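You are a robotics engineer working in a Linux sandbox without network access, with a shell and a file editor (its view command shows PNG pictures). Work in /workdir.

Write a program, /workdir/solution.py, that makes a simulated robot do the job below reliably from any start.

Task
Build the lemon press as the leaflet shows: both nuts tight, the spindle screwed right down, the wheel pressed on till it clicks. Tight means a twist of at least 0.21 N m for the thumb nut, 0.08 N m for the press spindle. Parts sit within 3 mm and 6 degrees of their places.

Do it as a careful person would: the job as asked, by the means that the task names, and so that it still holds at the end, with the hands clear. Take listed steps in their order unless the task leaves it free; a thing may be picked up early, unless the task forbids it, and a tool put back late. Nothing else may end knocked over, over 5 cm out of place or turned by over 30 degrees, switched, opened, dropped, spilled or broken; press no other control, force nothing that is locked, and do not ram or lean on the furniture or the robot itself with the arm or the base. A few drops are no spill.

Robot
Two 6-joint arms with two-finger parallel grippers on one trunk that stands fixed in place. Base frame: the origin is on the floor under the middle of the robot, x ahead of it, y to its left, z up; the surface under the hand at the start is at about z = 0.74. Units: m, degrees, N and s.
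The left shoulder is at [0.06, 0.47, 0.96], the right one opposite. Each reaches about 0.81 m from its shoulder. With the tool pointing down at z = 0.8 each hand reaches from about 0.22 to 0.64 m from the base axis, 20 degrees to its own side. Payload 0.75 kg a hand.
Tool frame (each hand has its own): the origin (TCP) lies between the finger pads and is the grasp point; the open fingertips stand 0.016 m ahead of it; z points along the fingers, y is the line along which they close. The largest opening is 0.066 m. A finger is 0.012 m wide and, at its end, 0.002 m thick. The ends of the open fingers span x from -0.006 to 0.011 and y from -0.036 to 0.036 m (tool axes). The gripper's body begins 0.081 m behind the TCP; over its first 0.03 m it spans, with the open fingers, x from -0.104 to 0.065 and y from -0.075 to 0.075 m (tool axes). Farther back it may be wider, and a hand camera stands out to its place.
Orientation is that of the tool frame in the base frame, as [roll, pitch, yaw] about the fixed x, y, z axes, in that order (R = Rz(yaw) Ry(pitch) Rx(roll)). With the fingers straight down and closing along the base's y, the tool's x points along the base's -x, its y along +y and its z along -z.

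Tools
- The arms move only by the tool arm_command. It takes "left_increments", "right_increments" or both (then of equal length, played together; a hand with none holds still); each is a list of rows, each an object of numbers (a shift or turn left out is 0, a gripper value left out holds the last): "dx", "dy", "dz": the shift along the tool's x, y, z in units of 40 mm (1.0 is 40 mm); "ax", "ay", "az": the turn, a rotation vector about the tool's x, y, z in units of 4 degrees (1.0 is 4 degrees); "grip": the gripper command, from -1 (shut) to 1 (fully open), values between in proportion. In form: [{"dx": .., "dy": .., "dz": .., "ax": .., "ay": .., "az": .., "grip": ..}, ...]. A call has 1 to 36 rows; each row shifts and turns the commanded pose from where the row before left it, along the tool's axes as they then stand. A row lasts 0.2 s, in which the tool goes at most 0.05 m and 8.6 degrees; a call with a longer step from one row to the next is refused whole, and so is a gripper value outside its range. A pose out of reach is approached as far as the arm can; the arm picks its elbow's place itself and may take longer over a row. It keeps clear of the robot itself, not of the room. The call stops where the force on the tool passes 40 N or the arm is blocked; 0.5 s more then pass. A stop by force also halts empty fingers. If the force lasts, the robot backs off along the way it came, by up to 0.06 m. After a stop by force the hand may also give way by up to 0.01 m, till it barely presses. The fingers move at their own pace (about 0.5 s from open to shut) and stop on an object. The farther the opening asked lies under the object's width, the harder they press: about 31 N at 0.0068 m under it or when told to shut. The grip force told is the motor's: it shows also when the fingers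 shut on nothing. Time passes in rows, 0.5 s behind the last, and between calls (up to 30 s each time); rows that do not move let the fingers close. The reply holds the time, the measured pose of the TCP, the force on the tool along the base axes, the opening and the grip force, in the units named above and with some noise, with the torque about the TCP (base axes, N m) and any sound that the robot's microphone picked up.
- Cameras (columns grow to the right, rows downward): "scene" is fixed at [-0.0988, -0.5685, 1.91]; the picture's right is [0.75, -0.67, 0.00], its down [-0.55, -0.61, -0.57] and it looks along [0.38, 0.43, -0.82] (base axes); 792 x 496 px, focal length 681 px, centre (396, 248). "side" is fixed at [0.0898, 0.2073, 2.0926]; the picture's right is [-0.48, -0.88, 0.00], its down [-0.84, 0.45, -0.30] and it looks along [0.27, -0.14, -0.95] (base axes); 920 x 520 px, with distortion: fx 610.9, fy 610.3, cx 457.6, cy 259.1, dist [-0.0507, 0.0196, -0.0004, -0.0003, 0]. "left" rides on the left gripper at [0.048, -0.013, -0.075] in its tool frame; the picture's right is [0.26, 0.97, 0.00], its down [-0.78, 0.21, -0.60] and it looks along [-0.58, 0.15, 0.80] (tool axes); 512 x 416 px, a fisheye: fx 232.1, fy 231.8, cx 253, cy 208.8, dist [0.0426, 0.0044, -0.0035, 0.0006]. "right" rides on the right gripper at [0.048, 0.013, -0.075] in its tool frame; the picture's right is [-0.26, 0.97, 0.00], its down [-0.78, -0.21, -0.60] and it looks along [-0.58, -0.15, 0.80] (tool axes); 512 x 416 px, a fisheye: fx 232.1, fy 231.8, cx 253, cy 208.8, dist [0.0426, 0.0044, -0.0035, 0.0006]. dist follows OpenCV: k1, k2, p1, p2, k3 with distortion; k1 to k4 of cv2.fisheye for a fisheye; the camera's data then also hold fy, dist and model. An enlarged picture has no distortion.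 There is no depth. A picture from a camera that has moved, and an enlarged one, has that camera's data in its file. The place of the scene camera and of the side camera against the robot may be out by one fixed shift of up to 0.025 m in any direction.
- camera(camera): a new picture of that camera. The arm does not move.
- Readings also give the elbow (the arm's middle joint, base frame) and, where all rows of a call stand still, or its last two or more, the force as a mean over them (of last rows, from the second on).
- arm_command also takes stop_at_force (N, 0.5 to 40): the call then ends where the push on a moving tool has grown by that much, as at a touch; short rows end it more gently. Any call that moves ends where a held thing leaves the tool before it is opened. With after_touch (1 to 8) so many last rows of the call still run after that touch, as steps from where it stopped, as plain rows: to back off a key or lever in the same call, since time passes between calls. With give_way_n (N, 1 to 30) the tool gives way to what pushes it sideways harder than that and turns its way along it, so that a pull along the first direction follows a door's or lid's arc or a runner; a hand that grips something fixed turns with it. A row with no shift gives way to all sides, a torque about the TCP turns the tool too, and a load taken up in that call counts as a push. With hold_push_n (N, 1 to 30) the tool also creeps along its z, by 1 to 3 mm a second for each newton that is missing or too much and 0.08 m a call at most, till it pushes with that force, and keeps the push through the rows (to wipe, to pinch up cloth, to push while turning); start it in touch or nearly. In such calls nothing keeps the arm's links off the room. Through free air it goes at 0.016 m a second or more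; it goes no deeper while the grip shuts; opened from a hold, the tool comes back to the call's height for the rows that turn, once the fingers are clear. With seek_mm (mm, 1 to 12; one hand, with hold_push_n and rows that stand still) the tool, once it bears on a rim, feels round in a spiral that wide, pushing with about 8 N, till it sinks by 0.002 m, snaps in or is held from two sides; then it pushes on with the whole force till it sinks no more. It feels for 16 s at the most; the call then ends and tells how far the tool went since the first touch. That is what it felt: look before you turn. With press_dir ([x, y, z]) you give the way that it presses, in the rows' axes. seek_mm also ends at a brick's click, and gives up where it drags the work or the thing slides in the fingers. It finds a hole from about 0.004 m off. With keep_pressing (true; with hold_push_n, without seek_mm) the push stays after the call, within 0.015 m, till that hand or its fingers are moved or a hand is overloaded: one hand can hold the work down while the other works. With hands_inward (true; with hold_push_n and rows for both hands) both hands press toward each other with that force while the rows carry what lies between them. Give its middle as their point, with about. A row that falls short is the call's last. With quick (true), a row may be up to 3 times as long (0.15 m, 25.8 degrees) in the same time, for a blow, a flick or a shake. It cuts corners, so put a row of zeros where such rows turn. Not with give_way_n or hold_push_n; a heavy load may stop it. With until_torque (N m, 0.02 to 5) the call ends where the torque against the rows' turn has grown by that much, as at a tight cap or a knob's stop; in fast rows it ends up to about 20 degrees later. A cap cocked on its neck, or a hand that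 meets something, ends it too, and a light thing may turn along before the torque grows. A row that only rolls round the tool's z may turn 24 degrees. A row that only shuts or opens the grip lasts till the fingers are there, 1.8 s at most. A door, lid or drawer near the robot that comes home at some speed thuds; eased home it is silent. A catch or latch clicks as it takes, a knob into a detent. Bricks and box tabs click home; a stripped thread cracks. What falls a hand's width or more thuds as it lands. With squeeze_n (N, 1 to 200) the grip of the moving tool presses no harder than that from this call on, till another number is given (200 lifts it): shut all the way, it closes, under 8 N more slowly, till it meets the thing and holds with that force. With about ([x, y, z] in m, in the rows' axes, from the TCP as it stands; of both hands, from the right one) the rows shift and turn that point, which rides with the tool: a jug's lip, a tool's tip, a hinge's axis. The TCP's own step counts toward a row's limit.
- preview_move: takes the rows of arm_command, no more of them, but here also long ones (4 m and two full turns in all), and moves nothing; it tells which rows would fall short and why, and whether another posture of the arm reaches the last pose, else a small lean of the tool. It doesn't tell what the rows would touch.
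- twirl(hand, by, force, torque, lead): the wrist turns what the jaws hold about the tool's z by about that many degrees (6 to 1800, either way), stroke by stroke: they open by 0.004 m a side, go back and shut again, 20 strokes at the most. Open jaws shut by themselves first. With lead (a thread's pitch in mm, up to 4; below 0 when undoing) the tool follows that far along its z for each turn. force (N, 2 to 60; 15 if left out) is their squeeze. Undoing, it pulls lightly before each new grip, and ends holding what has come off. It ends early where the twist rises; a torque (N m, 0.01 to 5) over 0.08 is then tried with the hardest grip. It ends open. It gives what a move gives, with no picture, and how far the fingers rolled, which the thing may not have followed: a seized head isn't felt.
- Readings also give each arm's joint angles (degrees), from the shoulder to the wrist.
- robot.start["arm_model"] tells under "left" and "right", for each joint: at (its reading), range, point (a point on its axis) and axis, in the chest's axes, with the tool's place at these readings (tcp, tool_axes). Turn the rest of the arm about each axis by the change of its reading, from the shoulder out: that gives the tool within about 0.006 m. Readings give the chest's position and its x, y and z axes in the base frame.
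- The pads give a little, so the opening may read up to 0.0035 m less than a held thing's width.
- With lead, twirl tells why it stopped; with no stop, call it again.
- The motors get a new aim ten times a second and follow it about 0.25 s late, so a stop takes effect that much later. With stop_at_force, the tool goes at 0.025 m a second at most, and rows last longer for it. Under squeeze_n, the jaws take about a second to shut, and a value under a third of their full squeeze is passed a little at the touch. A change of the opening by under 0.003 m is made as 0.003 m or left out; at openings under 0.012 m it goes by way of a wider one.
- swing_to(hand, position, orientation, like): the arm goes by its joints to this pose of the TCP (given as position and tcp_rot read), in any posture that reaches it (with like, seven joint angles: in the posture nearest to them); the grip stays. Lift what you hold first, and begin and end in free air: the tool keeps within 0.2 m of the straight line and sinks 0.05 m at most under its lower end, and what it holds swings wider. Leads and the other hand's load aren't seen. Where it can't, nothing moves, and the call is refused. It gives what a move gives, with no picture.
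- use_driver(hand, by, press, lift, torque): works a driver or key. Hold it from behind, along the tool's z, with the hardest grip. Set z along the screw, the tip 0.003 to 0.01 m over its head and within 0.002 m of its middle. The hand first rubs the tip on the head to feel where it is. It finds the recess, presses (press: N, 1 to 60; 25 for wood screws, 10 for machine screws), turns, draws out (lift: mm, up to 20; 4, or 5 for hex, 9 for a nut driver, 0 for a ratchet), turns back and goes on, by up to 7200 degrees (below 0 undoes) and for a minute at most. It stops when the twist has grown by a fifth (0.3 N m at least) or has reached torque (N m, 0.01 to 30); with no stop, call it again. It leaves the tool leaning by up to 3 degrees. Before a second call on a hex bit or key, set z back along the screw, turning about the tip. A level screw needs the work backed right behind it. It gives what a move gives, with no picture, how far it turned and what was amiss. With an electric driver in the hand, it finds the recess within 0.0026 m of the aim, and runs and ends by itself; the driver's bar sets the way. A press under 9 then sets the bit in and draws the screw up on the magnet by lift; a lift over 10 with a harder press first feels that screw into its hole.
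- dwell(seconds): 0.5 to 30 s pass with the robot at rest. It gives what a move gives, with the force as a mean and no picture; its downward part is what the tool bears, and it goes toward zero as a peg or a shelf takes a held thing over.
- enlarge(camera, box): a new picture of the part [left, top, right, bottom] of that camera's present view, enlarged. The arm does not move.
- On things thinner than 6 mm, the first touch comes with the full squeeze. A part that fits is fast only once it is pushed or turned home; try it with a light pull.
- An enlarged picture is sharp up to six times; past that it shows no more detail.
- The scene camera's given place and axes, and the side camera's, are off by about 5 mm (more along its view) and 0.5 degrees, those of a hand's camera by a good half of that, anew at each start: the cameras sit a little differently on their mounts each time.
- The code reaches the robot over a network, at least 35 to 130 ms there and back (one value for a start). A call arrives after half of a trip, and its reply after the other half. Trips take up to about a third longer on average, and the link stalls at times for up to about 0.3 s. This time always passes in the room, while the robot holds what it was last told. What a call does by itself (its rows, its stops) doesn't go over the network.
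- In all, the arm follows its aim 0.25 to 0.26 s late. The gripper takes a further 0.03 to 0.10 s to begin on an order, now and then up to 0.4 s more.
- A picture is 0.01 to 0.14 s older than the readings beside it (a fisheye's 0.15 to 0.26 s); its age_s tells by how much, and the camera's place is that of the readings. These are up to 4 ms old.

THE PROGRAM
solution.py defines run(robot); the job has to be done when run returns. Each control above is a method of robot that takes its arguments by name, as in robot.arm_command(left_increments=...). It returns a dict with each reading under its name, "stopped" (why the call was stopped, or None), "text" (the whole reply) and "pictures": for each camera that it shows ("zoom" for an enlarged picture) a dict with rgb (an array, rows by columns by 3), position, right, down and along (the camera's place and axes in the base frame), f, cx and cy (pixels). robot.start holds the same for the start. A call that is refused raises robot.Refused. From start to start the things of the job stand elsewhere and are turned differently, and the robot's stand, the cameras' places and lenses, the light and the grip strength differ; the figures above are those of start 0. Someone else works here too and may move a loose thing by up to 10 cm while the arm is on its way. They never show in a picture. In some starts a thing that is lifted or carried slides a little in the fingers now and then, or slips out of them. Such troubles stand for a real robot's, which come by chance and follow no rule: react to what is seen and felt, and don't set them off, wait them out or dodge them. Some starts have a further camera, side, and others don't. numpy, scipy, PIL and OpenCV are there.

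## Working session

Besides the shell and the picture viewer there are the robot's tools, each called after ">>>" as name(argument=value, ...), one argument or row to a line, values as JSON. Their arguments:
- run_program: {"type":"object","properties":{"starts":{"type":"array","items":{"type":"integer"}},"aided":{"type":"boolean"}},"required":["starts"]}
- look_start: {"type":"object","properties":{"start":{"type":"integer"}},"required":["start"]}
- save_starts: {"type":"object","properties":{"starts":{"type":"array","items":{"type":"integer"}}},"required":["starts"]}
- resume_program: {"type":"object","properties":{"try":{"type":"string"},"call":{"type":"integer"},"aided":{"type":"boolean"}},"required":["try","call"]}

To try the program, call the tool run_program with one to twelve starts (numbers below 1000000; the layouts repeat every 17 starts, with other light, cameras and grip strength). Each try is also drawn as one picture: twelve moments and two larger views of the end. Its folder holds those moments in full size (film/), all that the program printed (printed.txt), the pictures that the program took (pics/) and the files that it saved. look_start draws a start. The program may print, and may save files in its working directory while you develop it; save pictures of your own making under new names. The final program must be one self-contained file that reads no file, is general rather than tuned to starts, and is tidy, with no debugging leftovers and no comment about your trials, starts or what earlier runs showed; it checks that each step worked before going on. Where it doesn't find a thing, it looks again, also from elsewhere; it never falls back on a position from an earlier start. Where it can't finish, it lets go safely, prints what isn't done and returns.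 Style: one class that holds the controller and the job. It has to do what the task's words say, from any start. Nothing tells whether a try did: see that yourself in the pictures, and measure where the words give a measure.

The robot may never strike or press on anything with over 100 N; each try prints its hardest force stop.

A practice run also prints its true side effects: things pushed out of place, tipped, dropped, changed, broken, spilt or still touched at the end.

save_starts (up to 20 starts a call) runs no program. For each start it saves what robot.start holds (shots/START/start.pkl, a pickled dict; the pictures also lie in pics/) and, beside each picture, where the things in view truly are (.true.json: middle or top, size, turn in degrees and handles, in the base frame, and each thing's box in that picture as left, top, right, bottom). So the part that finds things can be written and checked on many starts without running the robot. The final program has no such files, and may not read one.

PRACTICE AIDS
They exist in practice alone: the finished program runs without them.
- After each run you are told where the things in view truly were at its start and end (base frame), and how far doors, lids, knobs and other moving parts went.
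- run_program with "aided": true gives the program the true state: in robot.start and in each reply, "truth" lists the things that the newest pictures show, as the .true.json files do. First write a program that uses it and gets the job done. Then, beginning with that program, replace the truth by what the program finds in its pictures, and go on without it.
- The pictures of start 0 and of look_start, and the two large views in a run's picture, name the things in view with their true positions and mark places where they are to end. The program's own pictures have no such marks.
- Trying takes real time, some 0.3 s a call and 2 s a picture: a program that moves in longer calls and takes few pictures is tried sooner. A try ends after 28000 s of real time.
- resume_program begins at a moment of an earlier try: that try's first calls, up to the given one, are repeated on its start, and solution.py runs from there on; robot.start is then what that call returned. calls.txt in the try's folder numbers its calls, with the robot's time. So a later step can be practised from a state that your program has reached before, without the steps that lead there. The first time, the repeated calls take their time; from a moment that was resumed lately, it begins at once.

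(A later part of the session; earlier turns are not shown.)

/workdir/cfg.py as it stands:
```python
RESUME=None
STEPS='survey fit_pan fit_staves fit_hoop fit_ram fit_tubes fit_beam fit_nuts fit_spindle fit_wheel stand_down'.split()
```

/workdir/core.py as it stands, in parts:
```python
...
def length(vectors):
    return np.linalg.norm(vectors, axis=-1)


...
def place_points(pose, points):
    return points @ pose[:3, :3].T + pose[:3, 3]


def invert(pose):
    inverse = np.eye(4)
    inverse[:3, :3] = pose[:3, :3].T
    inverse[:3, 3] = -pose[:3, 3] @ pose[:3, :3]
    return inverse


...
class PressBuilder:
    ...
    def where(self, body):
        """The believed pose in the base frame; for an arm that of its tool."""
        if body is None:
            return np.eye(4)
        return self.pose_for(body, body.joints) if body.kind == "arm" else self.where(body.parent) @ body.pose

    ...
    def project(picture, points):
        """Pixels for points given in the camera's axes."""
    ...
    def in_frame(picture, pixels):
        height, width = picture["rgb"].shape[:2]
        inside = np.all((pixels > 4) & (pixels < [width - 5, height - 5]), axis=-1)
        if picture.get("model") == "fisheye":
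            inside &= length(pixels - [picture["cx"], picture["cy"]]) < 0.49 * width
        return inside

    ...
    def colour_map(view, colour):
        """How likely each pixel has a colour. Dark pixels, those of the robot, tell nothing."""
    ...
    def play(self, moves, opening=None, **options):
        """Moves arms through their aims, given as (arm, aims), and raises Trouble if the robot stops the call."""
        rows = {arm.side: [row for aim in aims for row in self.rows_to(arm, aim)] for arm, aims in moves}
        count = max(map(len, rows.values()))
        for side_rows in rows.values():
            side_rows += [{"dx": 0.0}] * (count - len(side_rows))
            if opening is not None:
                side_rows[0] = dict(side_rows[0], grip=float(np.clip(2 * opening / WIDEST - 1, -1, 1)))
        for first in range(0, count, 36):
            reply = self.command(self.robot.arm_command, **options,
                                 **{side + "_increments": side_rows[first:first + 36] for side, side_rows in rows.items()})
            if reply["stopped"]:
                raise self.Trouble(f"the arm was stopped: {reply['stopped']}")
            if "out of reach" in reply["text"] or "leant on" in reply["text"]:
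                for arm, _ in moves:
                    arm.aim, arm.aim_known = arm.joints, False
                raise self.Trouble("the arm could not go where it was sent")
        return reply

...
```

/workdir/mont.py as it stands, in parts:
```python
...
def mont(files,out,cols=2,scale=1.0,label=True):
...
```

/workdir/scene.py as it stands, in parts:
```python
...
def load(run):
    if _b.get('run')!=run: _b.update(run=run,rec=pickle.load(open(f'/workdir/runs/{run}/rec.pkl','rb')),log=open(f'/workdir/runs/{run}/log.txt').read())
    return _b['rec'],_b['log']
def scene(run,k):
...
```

```bash
cd /workdir && cat src/45_find.py src/55_plan.py
```

```text
    # ------------------------------------------------------------------------------------------------ finding

    @staticmethod
    def colour_map(view, colour):
        """How likely each pixel has a colour. Dark pixels, those of the robot, tell nothing."""
        if not view.colours:
            image = np.log(view.image + 8)
            features = np.dstack([image[..., 0] - image[..., 1], image[..., 2] - image[..., 1], image[..., 1]])
            arm = view.camera.parent
            lit = features[image[..., 1] > 4]
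            if arm.table_colour is None:
                blueness = lit[:, 1] - np.abs(lit[:, 0] + 0.15)
                arm.table_colour = np.median(lit[blueness > np.percentile(blueness, 85)], axis=0)
            alike = lit[length((lit - arm.table_colour) / [0.06, 0.06, 0.8]) < 1]
            if len(alike) > 8000:
                arm.table_colour = np.median(alike, axis=0)
            features -= arm.table_colour
            match = {name: sum(np.exp(-0.5 * np.sum(np.square((features - mean) / spread), axis=2))
                               for mean, spread in np.float32(looks)) for name, looks in COLOURS.items()}
            shares = {name: value / (value + 0.06 + (name != "table") * match["table"]) for name, value in match.items()}
            shares["dark"] = np.clip((arm.table_colour[2] - 1.0 - image.max(axis=2)) / 0.25, 0, 1)
            view.colours = {name: np.uint8(255 * share + 0.5) for name, share in shares.items()}
        return view.colours[colour] / np.float32(255)

    def members(self, body):
        """The body and all that it carries."""
        return [body] + [member for other in self.bodies if other.parent is body for member in self.members(other)]

    def skin_of(self, body, pose):
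        """Points, normals and colours of the skin of a body and all that it carries, with the body at a pose."""
        move = pose @ invert(self.where(body))
        parts = [(member.shape, move @ self.where(member)) for member in self.members(body)]
        return (np.vstack([place_points(at, shape.skin) for shape, at in parts]),
                np.vstack([shape.normals @ at[:3, :3].T for shape, at in parts]),
                np.concatenate([shape.colours for shape, _ in parts]))

    def template(self, body, resting):
        """Some points of a resting body and of the table around it, as (point, colour, weight)."""
        points, normals, colours = self.skin_of(body, resting)
        picks = np.flatnonzero(normals[:, 2] > -0.3)
        picks = picks[spread_out(points[picks] * [1, 1, 0.5], 70)]
        plan = np.zeros((160, 160), np.uint8)
        plan[tuple(np.round(points[:, :2].T / 2).astype(int) + 80)] = 1
        distance = cv2.distanceTransform(1 - cv2.morphologyEx(plan, cv2.MORPH_CLOSE, np.ones((3, 3))), cv2.DIST_L2, 5)
        halo = at_height(2.0 * (np.argwhere(np.abs(distance - 3.2) < 0.5) - 80), 0)
        halo = halo[spread_out(halo, 50)]
        return ([(points[k], colours[k], 1 / len(picks)) for k in picks]
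                + [(point, "table", 1 / len(halo)) for point in halo])

    def colour_fit(self, view, colour, palette=(), covered=0):
        """How well a colour fits each pixel that no other thing covers, and what a pixel counts that cannot be seen.
        As a thing hides parts of itself, the other colours of its palette fit nearly as well."""
        dark, unseen = self.colour_map(view, "dark"), 0.55 if colour == "table" else 0.25
        fits = np.max([self.colour_map(view, colour)] + [0.8 * self.colour_map(view, other) for other in palette
                                                         if "table" not in (colour, other)], axis=0)
        return np.maximum(fits * (1 - covered) * (1 - dark), unseen * np.maximum(dark, covered)), unseen

    def layer(self, view, grid, fits, unseen):
        """The fit of a colour at each point of a grid in the room."""
        pixels = self.project(view.picture, place_points(invert(self.where(view.camera)), grid)).astype(np.float32)
        return cv2.remap(fits, pixels, None, cv2.INTER_LINEAR, borderValue=unseen)

    def candidates(self, view, body, restings):
        """The resting poses at which the body's colours fit a view best, as (score, pose, view)."""
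        self.revisit(view)
        camera, cell, found = self.where(view.camera), 3.0, []
        height = camera[2, 3] - TABLE
        centre = camera[:2, 3] + 0.6 * height * camera[:2, 2]
        size, pad = 2 * int((60 + 0.7 * height) / cell) + 1, int((length(body.shape.corners).max() + 25) / cell)
        ticks = (np.arange(size + 2 * pad) - size // 2 - pad) * cell
        grid = np.stack(np.meshgrid(centre[0] + ticks, centre[1] + ticks, [TABLE], indexing="ij"), axis=-1)[:, :, 0]
        table = cv2.morphologyEx(np.uint8(self.layer(view, grid, *self.colour_fit(view, "table")) > 0.6), cv2.MORPH_OPEN, np.ones((5, 5)))
        if table.any():
            cv2.fillConvexPoly(table, cv2.convexHull(cv2.findNonZero(table)), 1)
        on_top = cv2.distanceTransform(table, cv2.DIST_L2, 3)[pad:-pad, pad:-pad] * cell > 0.5 * body.shape.half[:2].min()
        covered = self.silhouette(view, [other for other in self.bodies if other.kind in RESTINGS and self.root_of(other) is not body])
        for resting, period in restings:
            points, colours, weights = zip(*self.template(body, resting))
            keys = [(colour, 5 * round(point[2] / 5)) for point, colour in zip(points, colours)]
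            fits = {colour: self.colour_fit(view, colour, set(colours), covered) for colour in set(colours)}
            layers = {(colour, z): self.layer(view, grid + z * UP, *fits[colour]) for colour, z in set(keys)}
            for yaw in np.linspace(0, period, 4 * int(period * RADIAN * body.shape.radius / 28) or 1, endpoint=False):
                within, around = np.zeros((2, size, size), np.float32)
                cells = np.round(turned(np.array(points)[:, :2], yaw) / cell).astype(int) + pad
                for (i, j), key, weight in zip(cells, keys, weights):
                    total = around if key[0] == "table" else within
                    total += weight * layers[key][i:i + size, j:j + size]
                score = np.sqrt(within * around)
                for i, j in np.argwhere(on_top & (score > 0.52) & (score == cv2.dilate(score, np.ones((9, 9))))):
                    found.append((score[i, j], on_table(*grid[i + pad, j + pad, :2], yaw) @ resting, view))
        return found

    def silhouette(self, view, bodies):
        """The pixels of a view that these bodies cover."""
        covered, to_camera = np.zeros(view.image.shape[:2], np.uint8), invert(self.where(view.camera))
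        for body in bodies:
            pose = to_camera @ self.where(body)
            for corners in (place_points(pose, corners) for corners, _ in body.shape.solids if length(pose[:3, 3]) < 1000):
                if unit(corners)[:, 2].min() > -0.2:
                    cv2.fillConvexPoly(covered, cv2.convexHull(np.int32(self.project(view.picture, corners) + 0.5)), 1)
        return covered

    def resemblance(self, view, bodies):
        """How much of a body shows in a view, how far that has its colours, and how far its outline ends them."""
        to_camera = invert(self.where(view.camera))
        colours = {name: self.colour_map(view, name) for name in {"dark", "table"}.union(*(body.shape.colours for body in bodies))}
        outline = self.silhouette(view, bodies)
        shown, matching = [], []
        for member in bodies:
            shape, pose = member.shape, to_camera @ self.where(member)
            facing = np.sum(unit(invert(pose)[:3, 3] - shape.skin) * shape.normals, axis=1) > 0.25
            picks = np.flatnonzero(facing)[::max(1, facing.sum() // 150)]
            own = [screen for screen in self.screens(view.camera, member) if screen[2] < 0]
            pixels = self.project(view.picture, place_points(pose, shape.skin[picks]))
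            column, row = np.int32(pixels + 0.5).clip(0, np.subtract(outline.shape[::-1], 1)).T
            lit = self.in_frame(view.picture, pixels) & (colours["dark"][row, column] < 0.5)
            seen = lit & self.visible(view, shape, pose, shape.skin[picks], own)
            shown += list(lit)
            matching += [(colours[name][r, c], 0.4 if name == "steel" else 1.0)
                         for name, r, c in zip(shape.colours[picks][seen], row[seen], column[seen])]
        distance = cv2.distanceTransform(1 - outline, cv2.DIST_L2, 3)
        halo = (distance > 2) & (distance < 5) & (colours["dark"] < 0.5)
        if len(matching) < 10 or halo.sum() < 10:
            return 0.0, 0.0, 0.0
        fits, weights = np.transpose(matching)
        return np.mean(shown), np.average(fits, weights=weights), colours["table"][halo].mean()

    def remember(self):
        """A function that takes the belief back to what it is now."""
        covariance, errors = self.covariance.copy(), [(arm.joints, arm.errors.copy()) for arm in self.arms.values()]
        places = [(body.parent, body.pose) for body in self.bodies]

        def recall():
            self.covariance = covariance.copy()
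            for arm, (joints, values) in zip(self.arms.values(), errors):
                arm.joints, arm.errors = joints, values.copy()
            for body, place in zip(self.bodies, places):
                body.parent, body.pose = place
        return recall

    def evidence(self, view, body):
        """Updates the belief from a view that may show the body. Positive if it does, negative if it should and does not."""
        self.revisit(view)
        distance = length(self.where(body)[:3, 3] - self.where(view.camera)[:3, 3])
        if distance > 450 + body.shape.radius:
            return 0.0
        shown, *at_first = self.resemblance(view, self.members(body))
        if shown < 0.5:
            return 0.0
        recall = self.remember()
        share = self.observe(view, body)
        shown, matching, outline = self.resemblance(view, self.members(body))
        score = min(share + matching + outline - 1.9, 4 * (matching - 0.5))
        if score <= 0 or not share:
            recall()
            score = np.clip(sum(at_first) - 1.55, -0.3, 0)
        return score * shown ** 2 * 350 / max(distance, 200)

    def find(self, body, views, restings):
        """Searches views for a body that rests on the table. True if it was found; the belief then holds it."""
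        others = cKDTree(self.obstacles(body, *self.arms.values())[len(self.clutter):])
        guesses = []
        for guess in sorted((guess for view in views for guess in self.candidates(view, body, restings)), key=lambda guess: -guess[0]):
            if len(guesses) == 11 or (guesses and guess[0] < guesses[0][0] - 0.22):
                break
            moves = [length(place_points(guess[1] - other[1], body.shape.corners)) for other in guesses]
            if (all(move.max() > 12 + 0.3 * body.shape.radius for move in moves) and sum(move.min() < 25 for move in moves) < 3
                    and np.mean(others.query(place_points(guess[1], body.shape.skin[::9]))[0] < 8) < 0.25):
                guesses.append(guess)
        recall = best = self.remember()
        best_score = 0.15
        for _, pose, first in guesses:
            self.revisit(first)
            self.put(body, first.camera, invert(self.where(first.camera)) @ pose, np.zeros(6))
            self.put(body, None, pose, FLAT * [6, 6, 0, 0, 0, 220 / body.shape.radius], kept=FLAT)
            score = self.evidence(first, body)
            if score > -0.15:
                score += sum(self.evidence(view, body) for view in views if view is not first)
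            if score > best_score:
                best, best_score = self.remember(), score
            recall()
        best()
        if best is not recall and body is self.pan:
            self.find_spout(views)
        self.revisit(self.latest)
        return best is not recall

    def find_spout(self, views):
        """The pan looks much the same from all four sides; its spout tells which way it stands."""
        spout, scores = self.pan.shape.skin[self.pan.shape.skin[:, 1] < -75], np.zeros(4)
        quarters = [self.pan.pose @ turn("z", angle) for angle in range(0, 360, 90)]
        for view in views:
            self.revisit(view)
            grid = np.array([place_points(pose, spout) for pose in quarters])
            scores += self.layer(view, grid, *self.colour_fit(view, "cream")).mean(axis=1)
        self.put(self.pan, None, quarters[scores.argmax()], FLAT * 0.5, kept=FLAT)

    # ----------------------------------------------------------------------------------------------- planning

    def map_clutter(self, views):
        """Finds the table's edges and the room that other things take: all that no view sees the table through."""
        grid = np.stack(np.meshgrid(np.arange(180, 820, 8.0), np.arange(-760, 700, 8.0), TABLE + np.arange(0, 300, 15.0),
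                                    indexing="ij"), axis=-1).astype(np.float32)
        free, taken = np.zeros(grid.shape[:3], bool), np.zeros(grid.shape[:2], int)
        for view in views:
            self.revisit(view)
            table, dark = self.colour_map(view, "table"), self.colour_map(view, "dark")
            pixels = self.project(view.picture, place_points(invert(self.where(view.camera)), grid))
            column, row = np.moveaxis(np.int32(pixels + 0.5).clip(0, np.subtract(dark.shape[::-1], 1)), -1, 0)
            inside = self.in_frame(view.picture, pixels)
            free |= inside & (cv2.erode(table, None) > 0.5)[row, column]
            known = self.silhouette(view, [body for body in self.bodies if body.shape and body.kind != "palm"])
            strange = cv2.dilate(np.maximum(np.maximum(table, dark), known), np.ones((5, 5))) < 0.3
            taken += (inside & strange[row, column])[..., 0]
        self.revisit(self.latest)
        bare = grid[cv2.morphologyEx(np.uint8(free[..., 0]), cv2.MORPH_OPEN, np.ones((3, 3))) > 0][:, 0]
        self.front, self.left_edge = np.percentile(bare[:, 0], 0.5) - 6, np.percentile(bare[:, 1], 99.8)
        on_top = (grid[..., 0, 0] > self.front + 12) & (grid[..., 0, 1] < self.left_edge - 12)
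        apart = cKDTree(self.obstacles(*self.arms.values())[:, :2]).query(grid[..., 0, :2])[0] > 14
        columns = cv2.morphologyEx(np.uint8((taken > 0) & ~free[..., 0] & on_top & apart), cv2.MORPH_OPEN, np.ones((2, 2)))
        solid = np.logical_and.accumulate(~free, axis=2) & (cv2.dilate(columns, None) > 0)[..., None]
        self.clutter = np.vstack([PLATFORM, grid[solid & ~binary_erosion(solid)] + 7 * UP])

    def obstacles(self, *apart):
        """Points on everything but these bodies and arms and what they carry."""
        left_out = {id(member) for body in apart for member in self.members(body)}
        return np.vstack([self.clutter] + [place_points(self.where(body), body.shape.skin[body.shape.normals[:, 2] > -0.9])
                                           for body in self.bodies if body.shape and id(body) not in left_out])

    def room(self, arm, pose, opening, points, load=None, grazing=False):
        """How far a hand at a pose, and a load in it, stay from the table and from the points; 30 at most.
        Fingers that are allowed to graze need only just clear the table."""
        parts = [(arm.palm, pose)] + [(finger, pose @ shift(y=sign * opening / 2)) for sign, finger in zip((-1, 1), arm.fingers)]
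        least = 30.0
        for part, at in parts + ([(load, pose @ load.pose)] if load else []):
            shape = part.shape
            height = (shape.corners @ at[2, :3]).min() + at[2, 3] - TABLE
            least = min(least, 12 * (height - 1) if grazing and part.kind == "finger" else height)
            near = points[np.abs((points - at[:3, 3]) @ at[:3, 2] - shape.middle[2]) < shape.half[2] + least]
            near = place_points(invert(at), near)
            gaps = (np.abs(near - shape.middle) - shape.half).max(axis=1)
            least = min(least, -depth_in(shape.planes, near[gaps < least]).max(initial=-30))
        return least

    def effort(self, arm, poses, reserve=True):
        """How hard a hand finds it to take these poses: stretch, lean and twist. Infinite if it cannot,
        or if that leaves no reserve for corrections."""
        joints, spare = [], reserve * np.array([5, 4, 9, 5, 5, 5])
        for pose in poses:
            joints.append(self.joints_for(arm, pose))
            if joints[-1] is None or np.any(joints[-1] < LOWEST_JOINTS + spare) or np.any(joints[-1] > HIGHEST_JOINTS - spare):
                return np.inf
        _, _, elbow, roll, pitch, twist = np.abs(joints).T
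        return ((max(0, 55 - elbow.min()) / 22) ** 2 + (angle_between(poses[0][:3, 2], -UP) / 40) ** 2
                + (twist.max() / 170) ** 4 + (roll.max() / 90) ** 2 + max(0, 30 - pitch.min()) / 15)

    @staticmethod
    def pick_poses(pose, rise):
        """The tool's poses for taking a thing: standing off, coming in, grasping, lifting."""
        return [pose @ shift(z=-STAND_OFF), pose @ shift(z=-STAND_OFF / 2), pose, shift(z=rise) @ pose]

    @staticmethod
    def put_poses(pose, goal):
        """The tool's poses for putting a thing in: hovering, going down, letting go, backing off."""
        return [shift(z=goal.entry + HOVER) @ pose, shift(z=goal.entry / 2 + goal.drop) @ pose,
                shift(z=goal.drop) @ pose, shift(z=goal.drop) @ pose @ shift(z=-STAND_OFF)]

    def plan(self, body, start, goal, fresh=False):
        """The best arm, grasp and seat for taking a body from a pose, or from the hand that holds it, to a goal."""
        holder = next((arm for arm in self.arms.values() if arm.held is body and arm.side in goal.sides and not fresh), None)
        if holder and goal.parent and (holder.grasp.use not in goal.uses or self.is_askew(holder)):
            return None
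        if holder:
            choices = [(holder, Record(**dict(vars(holder.grasp), pose=invert(body.pose))))]
        else:
            choices = [(self.arms[side], grasp) for side in goal.sides for grasp in GRASPS[body.kind] if grasp.use in goal.uses]
        seats, known, options = goal.seat @ np.array(goal.alike), {}, []
        rise = body.rise if fresh or all(arm.held is not body for arm in self.arms.values()) else 0

        def cached(name, arm, pose, compute):
            key = name, arm.side, (pose[:3].round(2) + 0.0).tobytes()
            if key not in known:
                known[key] = compute()
            return known[key]

        for arm, grasp in choices:
            pick = start @ grasp.pose
            first = 0.0 if holder else self.effort(arm, self.pick_poses(pick, rise)) if pick[2, 2] < -0.55 else np.inf
            if first < np.inf:
                for seat, put in zip(seats, self.where(goal.parent) @ seats @ grasp.pose):
                    if put[2, 2] < -0.55:
                        second = cached("effort", arm, put, lambda: self.effort(arm, self.put_poses(put, goal), not holder))
                        wrist = abs(self.twist_of(arm, put) - self.twist_of(arm, pick)) / 400
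                        options.append(Record(cost=first + second + wrist + grasp.cost, arm=arm, grasp=grasp, seat=seat, pick=pick, put=put))
        points = self.obstacles(body, *self.arms.values())
        at_pick = points if rise else self.obstacles(body, self.other(body.parent))
        own, best = place_points(start, body.shape.skin), None
        for option in sorted((option for option in options if option.cost < np.inf), key=lambda option: option.cost):
            if best and option.cost > best.cost - 0.02:
                break
            arm, grasp = option.arm, option.grasp
            room = cached("put", arm, option.put, lambda: min(
                self.room(arm, shift(z=3 * bool(holder)) @ pose, grasp.width + 2 * RELEASE, points, grazing=True)
                for pose in self.put_poses(option.put, goal))) + bool(holder)
            if room > 1.2 and not holder:
                room = min(room, cached("pick", arm, option.pick, lambda: min(
                    [self.room(arm, pose, grasp.opening, at_pick, grazing=True) for pose in self.pick_poses(option.pick, rise)]
                    + [30 * (self.room(arm, option.pick, grasp.opening, own) > 1.2)])))
            option.cost += max(0, 7 - room) / 6 + max(0, 18 - room) / 60
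            if room > 1.2 and (best is None or option.cost < best.cost):
                best = option
        return best

    @staticmethod
    def twist_of(arm, pose):
        """Roughly the wrist's angle for a pose of the tool."""
        outward = pose[:2, 3] - SHOULDER[arm.side][:2]
        return np.arctan2(outward[0] * pose[1, 1] - outward[1] * pose[0, 1], outward @ pose[:2, 1]) / RADIAN % 360 - 90

    def free_poses(self, body, sides, keep_clear):
        """Poses in which a body has room on the table, those first that are roomy and handy for these arms."""
        spots = np.array(list(itertools.product(np.arange(self.front, 640, 12), np.arange(-620, self.left_edge, 12))))
        others = cKDTree(np.vstack([self.obstacles(body, *self.arms.values())[:, :2], *keep_clear]))

        def spare(points):
            return np.minimum(others.query(points)[0], np.minimum(points[:, 0] - self.front, self.left_edge - points[:, 1]) + 8)

        room = spare(spots) - body.shape.half[:2].min()
        cost = np.maximum(0, 45 - room) + sum(np.abs(length(spots - SHOULDER[side][:2]) - 420).clip(70) for side in sides) / 3
        tried = []
        for spot in spots[np.argsort(cost)][room[np.argsort(cost)] > 9]:
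            if len(tried) < 8 and all(length(spot - other) > 40 for other in tried):
                poses = [on_table(*spot, yaw) @ shift(*-place_points(resting, body.shape.middle)[:2]) @ resting
                         for resting, period in RESTINGS[body.kind] for yaw in range(0, period or 1, 30)]
                poses = [pose for pose in poses if spare(place_points(pose, body.shape.skin[::5])[:, :2]).min() > 9]
                tried += [spot] * bool(poses)
                yield from poses

    def raised(self, arm, pose, height, pull):
        """Joint readings for the tool lifted to a height and drawn toward the shoulder, at least by the pull."""
        inward, rise = unit((SHOULDER[arm.side] - pose[:3, 3]) * [1, 1, 0]), max(0, height - pose[2, 3])
        for distance in np.arange(pull, 300 * bool(rise or pull), 10):
            joints = self.joints_for(arm, shift(*inward * distance + rise * UP) @ pose)
            if joints is not None and joints[2] > LOWEST_JOINTS[2] + 5:
                return joints
        return self.line(arm, pose, pose, 1)[0]

    def exposure(self, arm, path):
        """What a way costs: its length, and with a load also how far that would fall and how near to the table's edge."""
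        if not arm.held:
            return len(path)
        x, y, z = np.transpose([place_points(self.pose_for(arm, joints) @ arm.held.pose, arm.held.shape.middle) for joints in path[::2]])
        return len(path) * np.mean(1 + 6 * (z - TABLE) / np.minimum(x - self.front, self.left_edge - y).clip(30, 200))

    def low_stops(self, arm, goal):
        """Poses on the way to a goal up to which a load may be carried without rising much."""
        step, height = self.line(arm, goal, goal, 1)[0] - arm.joints, self.where(arm)[2, 3] + 15
        poses = [self.pose_for(arm, arm.joints + share * step) for share in (0.35, 0.6) if arm.held and goal[2, 3] > height + 50]
        poses = [shift(z=height - pose[2, 3]) @ pose for pose in poses]
        return [pose for pose in poses if self.effort(arm, [pose]) < np.inf]

    def route(self, arm, goal, opening):
        """Joint readings, one for each row, that take the tool to a pose clear of everything."""
        start, points = self.where(arm), self.obstacles(arm)
        slack = np.array([self.room(arm, pose, opening, points, arm.held) - 3 for pose in (start, goal)])

        def is_clear(path, margin):
            for k in np.argsort(np.arange(len(path)) % 4, kind="stable"):
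                pose = self.pose_for(arm, path[k])
                away = [length(pose[:3, 3] - at[:3, 3]) + angle_between(pose[:3, 0], at[:3, 0]) for at in (start, goal)]
                if self.room(arm, pose, opening, points, arm.held) < min(margin, *(slack + 0.1 * np.array(away))):
                    return False
            return True

        def paths_between(first, last):
            for height, (slant, pull) in itertools.product(TABLE + np.array([0, 70, 110, 150, 190, 230, 280, 330]),
                                                           ((0, 0), (0, 70), (30, 30), (70, 70), (0, 160), (30, 160))):
                stops = [arm.joints] + [self.raised(arm, *stop) for stop in ((first, 0, 0), (first, height, slant), (first, height, pull),
                                                                             (last, height, pull), (last, height, slant), (last, 0, 0))]
                stops += self.line(arm, goal, goal, 1)
                yield [joints for pair in zip(stops, stops[1:]) if np.abs(pair[1] - pair[0]).max() > 0.3
                       for joints in self.sweep(arm.side, *pair)] or stops[-1:]

        def roomier(pose):
            asides = [pose] + [shift(*step, 10) @ pose for step in circle(30, corners=12)]
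            return max((aside for aside in asides if aside is pose or self.effort(arm, [aside], False) < np.inf),
                       key=lambda aside: min(20, self.room(arm, aside, opening, points, arm.held)))

        for margins, sidestep in (((22, 12, 5), False), ((12, 5, 1), True)):
            ends = [map(roomier, (start, goal))] if sidestep else [(first, goal) for first in [start] + self.low_stops(arm, goal)]
            paths = sorted((path for pair in ends for path in paths_between(*pair)), key=lambda path: self.exposure(arm, path))
            for margin, path in itertools.product(margins, paths):
                if is_clear(path, margin):
                    return path
        raise self.Trouble("there is no clear way for the hand")

    def travel(self, arm, goal, opening=None):
        """Takes the tool to a pose through free air."""
        self.renew_aim(arm)
        path = self.route(arm, goal, max(arm.opening, opening or 0))
        before = path[max(0, len(path) - 3)]
        self.follow(arm, path, opening, rest=1)
        self.learn_friction(arm, before)
        arm.parked = False

    def park(self, *arms):
        for arm in arms:
            if not arm.parked:
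                self.travel(arm, leaning(arm.side, SHOULDER[arm.side] * [1, 0.8, 1] + [190, 0, 50]))
                arm.parked = True
```

```bash
cd /workdir && for d in runs/017_* runs/019_* runs/02[01]_*; do grep -H -A1 "left the tool\|not in the fingers" $d/log.txt | grep TROUBLE | while read l; do echo "$l" | sed 's/runs\///; s/\/log.txt//; s/the commanded.*//; s/the arm was stopped: //' | cut -c1-150; done; grep "> search " $d/log.txt | tr -s ' ' | tr '\n' ';' | cut -c1-200; echo " <- $d"; done | grep -v "^ <-"
```

```text
 [650 t933]> search nut;
017_start10:TROUBLE travel stopped in row 6 (left hand): the held thing left the tool; 
 [380 t540]> search ram;
 [93 t163]> search pan; [727 t1084]> search nut;
017_start6:TROUBLE travel stopped in row 14 (right hand): the held thing left the tool; 
017_start6:TROUBLE travel stopped in row 6 (right hand): the held thing left the tool; 
 [631 t860]> search beam; [764 t1064]> search nut; [925 t1290]> search spindle; [1088 t1556]> search spindle; [1202 t1744]> search spindle; [1254 t1831]> search spindle;
 [104 t183]> search pan; [731 t1119]> search nut;
019_start23:TROUBLE travel stopped in row 6 (right hand): the held thing left the tool; 
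019_start23:TROUBLE travel stopped in row 4 (left hand): the held thing left the tool; 
 [123 t208]> search pan; [580 t846]> search nut; [597 t875]> search nut;
 [638 t945]> search base; [770 t1153]> search base; [890 t1351]> search wheel;
019_start27: TROUBLE pick stopped in row 6 (right hand): the held thing left the tool; 
 [118 t206]> search pan;
 [56 t114]> search nut; [822 t1176]> search spindle; [994 t1440]> search base;
019_start31:TROUBLE travel stopped in row 5 (right hand): the held thing left the tool; 
 [122 t213]> search pan; [492 t728]> search tube; [498 t740]> search stand;
020_start32:TROUBLE travel stopped in row 6 (left hand): the held thing left the tool; 
 [632 t896]> search nut;
 [460 t706]> search ram; [469 t724]> search ram; [479 t742]> search ram;
 [411 t607]> search ram;
 [670 t1057]> search nut;
 [109 t201]> search pan;
 [35 t87]> search nut;
021_start52:  TROUBLE travel stopped in row 19 (left hand): the held thing left the tool; 
 [45 t104]> search nut;
021_start53:  TROUBLE travel stopped in row 6 (left hand): the held thing left the tool; 
 [43 t96]> search nut; [507 t709]> search beam; [1072 t1663]> search nut;
 [35 t88]> search nut;
021_start60:TROUBLE travel stopped in row 7 (right hand): the held thing left the tool; 
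 [489 t752]> search beam;
021_start63: TROUBLE put_in the stave is not in the fingers as it should be
021_start63: TROUBLE put_in the stave is not in the fingers as it should be
 [280 t421]> search stave; [318 t474]> search stave;
021_start67:TROUBLE travel stopped in row 7 (right hand): the held thing left the tool; 
 [473 t728]> search tube;
```

```bash
cd /workdir && awk '/===== fit_tubes/,0' runs/021_start67/log.txt | cut -c1-170 | grep -v "travel" | head -50; cat scene.py; cat t43.py; cat mock.py | head -150
```

```text
===== fit_tubes 461 t 707.5 real 890 cpu 102
[461] plan tube -> <right cost 1.42 tilt 30/30 carry>  
[461 t708]> pick R tube .
 [463 t713]> close_in R tube .
  [465] confirm stand -> True [ 1.5 -1.4 -1.2 -0.2 -0.1 -0.3] [0.97, [0.78, 0.89, 0.75]] 
  [465] confirm tube -> True [-0.5 -0.4  0.3  0.1 -0.2  0. ] [0.9, [0.98, 0.73, 0.36]] 
  [467] confirm stand -> True [ 0.  -0.2 -0.1 -0.   0.  -0. ] [0.98, [0.69, 0.88, 0.74]] 
  [467] confirm tube -> True [ 0.  -0.2  0.2  0.  -0.   0. ] [0.87, [0.98, 0.75, 0.35]] 
  [467] settle R -> None miss [-0.7 -0.9 -0.9] n0 
  [468] settle R -> None miss [-0.7 -0.4 -0.9] n0 
  [469] set_grip R ->  open 16.6 f 33.2 
 [471] confirm tube -> True [-0.  -0.4  0.1  0.   0.4 -0. ] [0.95, [0.94, 0.86, 0.4]] 
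[471] plan tube -> <right cost 0.80 tilt 30/30 carry>  
[472 t728]> recover
 [473 t728]> search tube
  [473 t728]> look_round [530.2 -79.6 770. ]
  [480] confirm tube -> False [0. 0. 0. 0. 0. 0.] [0.0, 0.0] 
  [480] confirm tube -> True [ 2.5 -1.4 -1.  -0.1 -0.1 -0.3] [0.62, [0.3, 0.69, 0.0], 0.67] 
  [480] confirm tube -> False [0. 0. 0. 0. 0. 0.] [0.46, 0.45] 
  [480] confirm stand -> True [ 1.3 -0.9 -1.3 -0.2 -0.2  0.2] [0.98, [0.88, 0.87, 0.9]] 
  [480] confirm stand -> True [ 1.3 -1.2 -1.1 -0.2 -0.1  0.1] [0.94, [0.91, 0.83, 0.91]] 
  [480] confirm stand -> True [-0.2 -0.7 -0.9 -0.1 -0.   0. ] [1.0, [0.43, 0.91, 0.88]] 
  [480] confirm tube -> False [0. 0. 0. 0. 0. 0.] [0.0, 0.0] 
  [480] confirm tube -> False [0. 0. 0. 0. 0. 0.] [0.0, 0.52] 
  [480] confirm tube -> False [0. 0. 0. 0. 0. 0.] [0.0, 0.0] 
  [480] find tube -> False [    0.     0. -5000.     0.     0.     0.] cpu1.0
  [511] find tube -> False [    0.     0. -5000.     0.     0.     0.] cpu7.0
  [537] find tube -> False [    0.     0. -5000.     0.     0.     0.] cpu5.6
  TROUBLE search the tube cannot be found
Traceback (most recent call last):
  File "solution.py", line 2171, in run
    elif isinstance(name,str): getattr(b,name)()
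                               ~~~~~~~~~~~~~~~^^
  File "solution.py", line 1998, in fit_tubes
    self.persist(self.carry, tube, self.goal_for(tube, self.base, shift(x, 0, PLATE_TOP), entry=ROD_TOP - PLATE_TOP,
    ~~~~~~~~~~~~^^^^^^^^^^^^^^^^^^^^^^^^^^^^^^^^^^^^^^^^^^^^^^^^^^^^^^^^^^^^^^^^^^^^^^^^^^^^^^^^^^^^^^^^^^^^^^^^^^^^
  File "solution.py", line 1676, in persist
    self.recover()
    ~~~~~~~~~~~~^^
  File "solution.py", line 2127, in g
    try: r=f(s,*a,**k)
           ~^^^^^^^^^^
  File "solution.py", line 1703, in recover
    self.search(self.lost)
    ~~~~~~~~~~~^^^^^^^^^^^
  File "solution.py", line 2127, in g
    try: r=f(s,*a,**k)
           ~^^^^^^^^^^
# passive scene: the recorded belief at a look, everything hung on the room
from off import *
import re,glob
np.set_printoptions(precision=2,suppress=True,linewidth=200)
_b={}
def load(run):
    if _b.get('run')!=run: _b.update(run=run,rec=pickle.load(open(f'/workdir/runs/{run}/rec.pkl','rb')),log=open(f'/workdir/runs/{run}/log.txt').read())
    return _b['rec'],_b['log']
def scene(run,k):
    rec,_=load(run)
    if 'b' not in _b: _b['b']=PressBuilder(Record(start=dict(rec[0]))); _b['par']=[x.parent for x in _b['b'].bodies]
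    b=_b['b']; b.covariance=np.zeros_like(b.covariance)
    j=k
    while 'left_position' not in rec[j]: j-=1
    for a in b.arms.values(): a.errors=np.zeros(12); a.table_colour=None
    b.note(rec[j]); b.covariance[:]=0
    B=rec[k]['belief']; side,p=list(rec[k]['pictures'].items())[0]
    for x,(kd,T) in zip(b.bodies,B):
        assert x.kind==kd
        if kd in('camera','palm','finger'): x.pose=invert(b.where(x.parent))@T
        elif kd!='foot': x.parent=None; x.pose=T
    first=next(r for r in rec[1:] if side in r['pictures'])['pictures'][side]
    b.colour_map(b.make_view(dict(first,rgb=cv2.imdecode(first['rgb'],1)),b.arms[side].camera),'dark')
    return b,b.make_view(dict(p,rgb=cv2.imdecode(p['rgb'],1)),b.arms[side].camera),b.arms[side]
def measure(b,v,body,spread):
    b.loosen(body,spread); s=b.observe(v,body); return s
def done_runs(): return [d.split('/')[-2] for d in sorted(glob.glob('/workdir/runs/0[12][0-9]_*/printed.txt')) if d>'/workdir/runs/019' and 'DONE' in open(d).read()]
from mock import *
import mock as M
class Slip(Mock):
    persist=PressBuilder.persist
    def line_up(s,arm,goal,seat,*a):
        super().line_up(arm,goal,seat,*a); seen=s.__dict__.setdefault('seen',set())
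        if goal.parent and arm.held.kind not in seen:
            seen.add(arm.held.kind); arm.held.pose=shift(3,0,8)@turn('y',ANG)@shift(-3,0,-8)@arm.held.pose; s.note_.append('SLIP')
    def search(s,b): s.note_.append('SEARCH '+b.kind); raise RuntimeError
    def recover(s):
        s.note_.append('['+str(s.err)[4:40]+']'); super().recover()
    class Trouble(Exception):
        def __init__(e,m): Slip.err=m; super().__init__(m)
M.Mock=Slip; exec(open('cfg.py').read())
ANG=float(sys.argv[1])
for p in sys.argv[2:]:
    try: print(p,mock(p,STEPS[1:])[1],flush=True)
    except Exception as e: print(p,traceback.format_exc()[-600:])
# kinematic mock: vision bypassed, layouts from a pickled belief
from off import *
import sys,traceback
class Mock(PressBuilder):
    def play(s,moves,opening=None,**o):
        n=0
        for arm,aims in moves:
            aims=list(aims); n=max(n,sum(len(s.rows_to(arm,a)) for a in aims)); arm.joints=aims[-1]
            if opening is not None: arm.opening=opening if opening>0 else s.width-1
        s.t+=.2*n+.6; s.latest=Record(stances=[(a.joints,a.opening) for a in s.arms.values()]); s.revisit(s.latest)
    def leads(s,arm,j): return np.zeros((2,6))
    def renew_aim(s,arm): pass
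    def watch_load(s,*a): s.looks+=1
    def look(s,arm): s.looks+=1
    def confirm(s,*a): return True
    def close_in(s,arm,body,grasp): s.width=grasp.width; super().close_in(arm,body,grasp)
    def pick(s,arm,body,grasp):
        s.note_.append(f'{body.kind}{arm.side[0].upper()}{angle_between((s.where(body)@grasp.pose)[:3,2],-UP):.0f}'); super().pick(arm,body,grasp)
    def line_up(s,arm,goal,seat,*a):
        super().line_up(arm,goal,seat,*a); s.note_[-1]+=f'>{angle_between(s.where(arm)[:3,2],-UP):.0f}'+('t' if goal.parent is None else '')
    def start_thread(s,arm,goal,seat): s.put_in(arm,goal,seat)
    def screw_home(s,*a): pass
    def press_on(s,arm,goal,seat): goal.loose=False; s.put_in(arm,goal,seat)
    def shows(s,*a): return True
    def persist(s,action,*a): return action(*a)
def mock(path,steps):
    b=Mock.__new__(Mock); b.__dict__.update(pickle.load(open(path,'rb'))); b.t=0; b.looks=0; b.note_=[]
    for a in b.arms.values(): a.aim=a.joints
    for x in b.bodies: x.__dict__.setdefault("places",[]); x.__dict__.setdefault("last_seen",None)
    t0=time.time()
    try:
        for n in steps:
            getattr(b,n)()
            if n=='fit_pan': T=b.where(b.base); b.note_.append(f'BASE({T[0,3]:.0f},{T[1,3]:.0f},{yaw_of(T):.0f};front {b.front:.0f})')
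    except PressBuilder.Trouble as e: b.note_.append('TROUBLE '+str(e)); b.tb=traceback.format_exc()
    return b,f"t{b.t:.0f} looks{b.looks} cpu{time.time()-t0:.0f} "+' '.join(b.note_).replace('staveL0>0 ','s')
if __name__=='__main__':
    exec(open('cfg.py').read())
    for p in sys.argv[1:]: print(p.split('/')[-1],mock(p,STEPS[1:])[1],flush=True)
```

```bash
cd /workdir && export OMP_NUM_THREADS=1 && cat > t60.py <<'E'
from scene import *
run='021_start67'; rec,log=load(run)
P=np.array([384,-294,749.]); ims=[]
for k in range(474,538):
    if not rec[k].get('pictures'): continue
    b,v,arm=scene(run,k); C=b.where(v.camera); u=b.project(v.picture,place_points(invert(C),P[None]))[0]
    d=length(P-C[:3,3])
    if b.in_frame(v.picture,u[None])[0] and d<480:
        print(k,arm.side,u,d); im=np.uint8(v.image)[...,::-1].copy(); x,y=np.int32(u)
        st=np.uint8(255*np.dstack([b.colour_map(v,'steel'),b.colour_map(v,'table'),b.colour_map(v,'dark')]))
        for q in(im,st):
            c=cv2.resize(cv2.getRectSubPix(q,(130,130),(float(x),float(y))),None,fx=2,fy=2); cv2.putText(c,f'{k} {d:.0f}',(3,16),0,.55,(0,255,255),2); ims.append(c)
mont(ims,'v/a.png',6,1)
E
python3 t60.py
```

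```text
499 right [307.23  86.24] 338.00173751683707
501 right [350.31  52.15] 305.01676193024605
503 right [321.53  84.94] 284.081173389865
505 right [186.83 127.48] 292.62198593507475
509 right [133.49 161.5 ] 385.6043786550304
511 right [200.23 264.04] 388.3463910410552
527 right [411.68  32.62] 332.0916347791904
531 right [219.61  87.  ] 270.3416983038842
533 right [345.37 145.51] 325.6472061050889
535 right [170.18 165.73] 310.3864212187942
```

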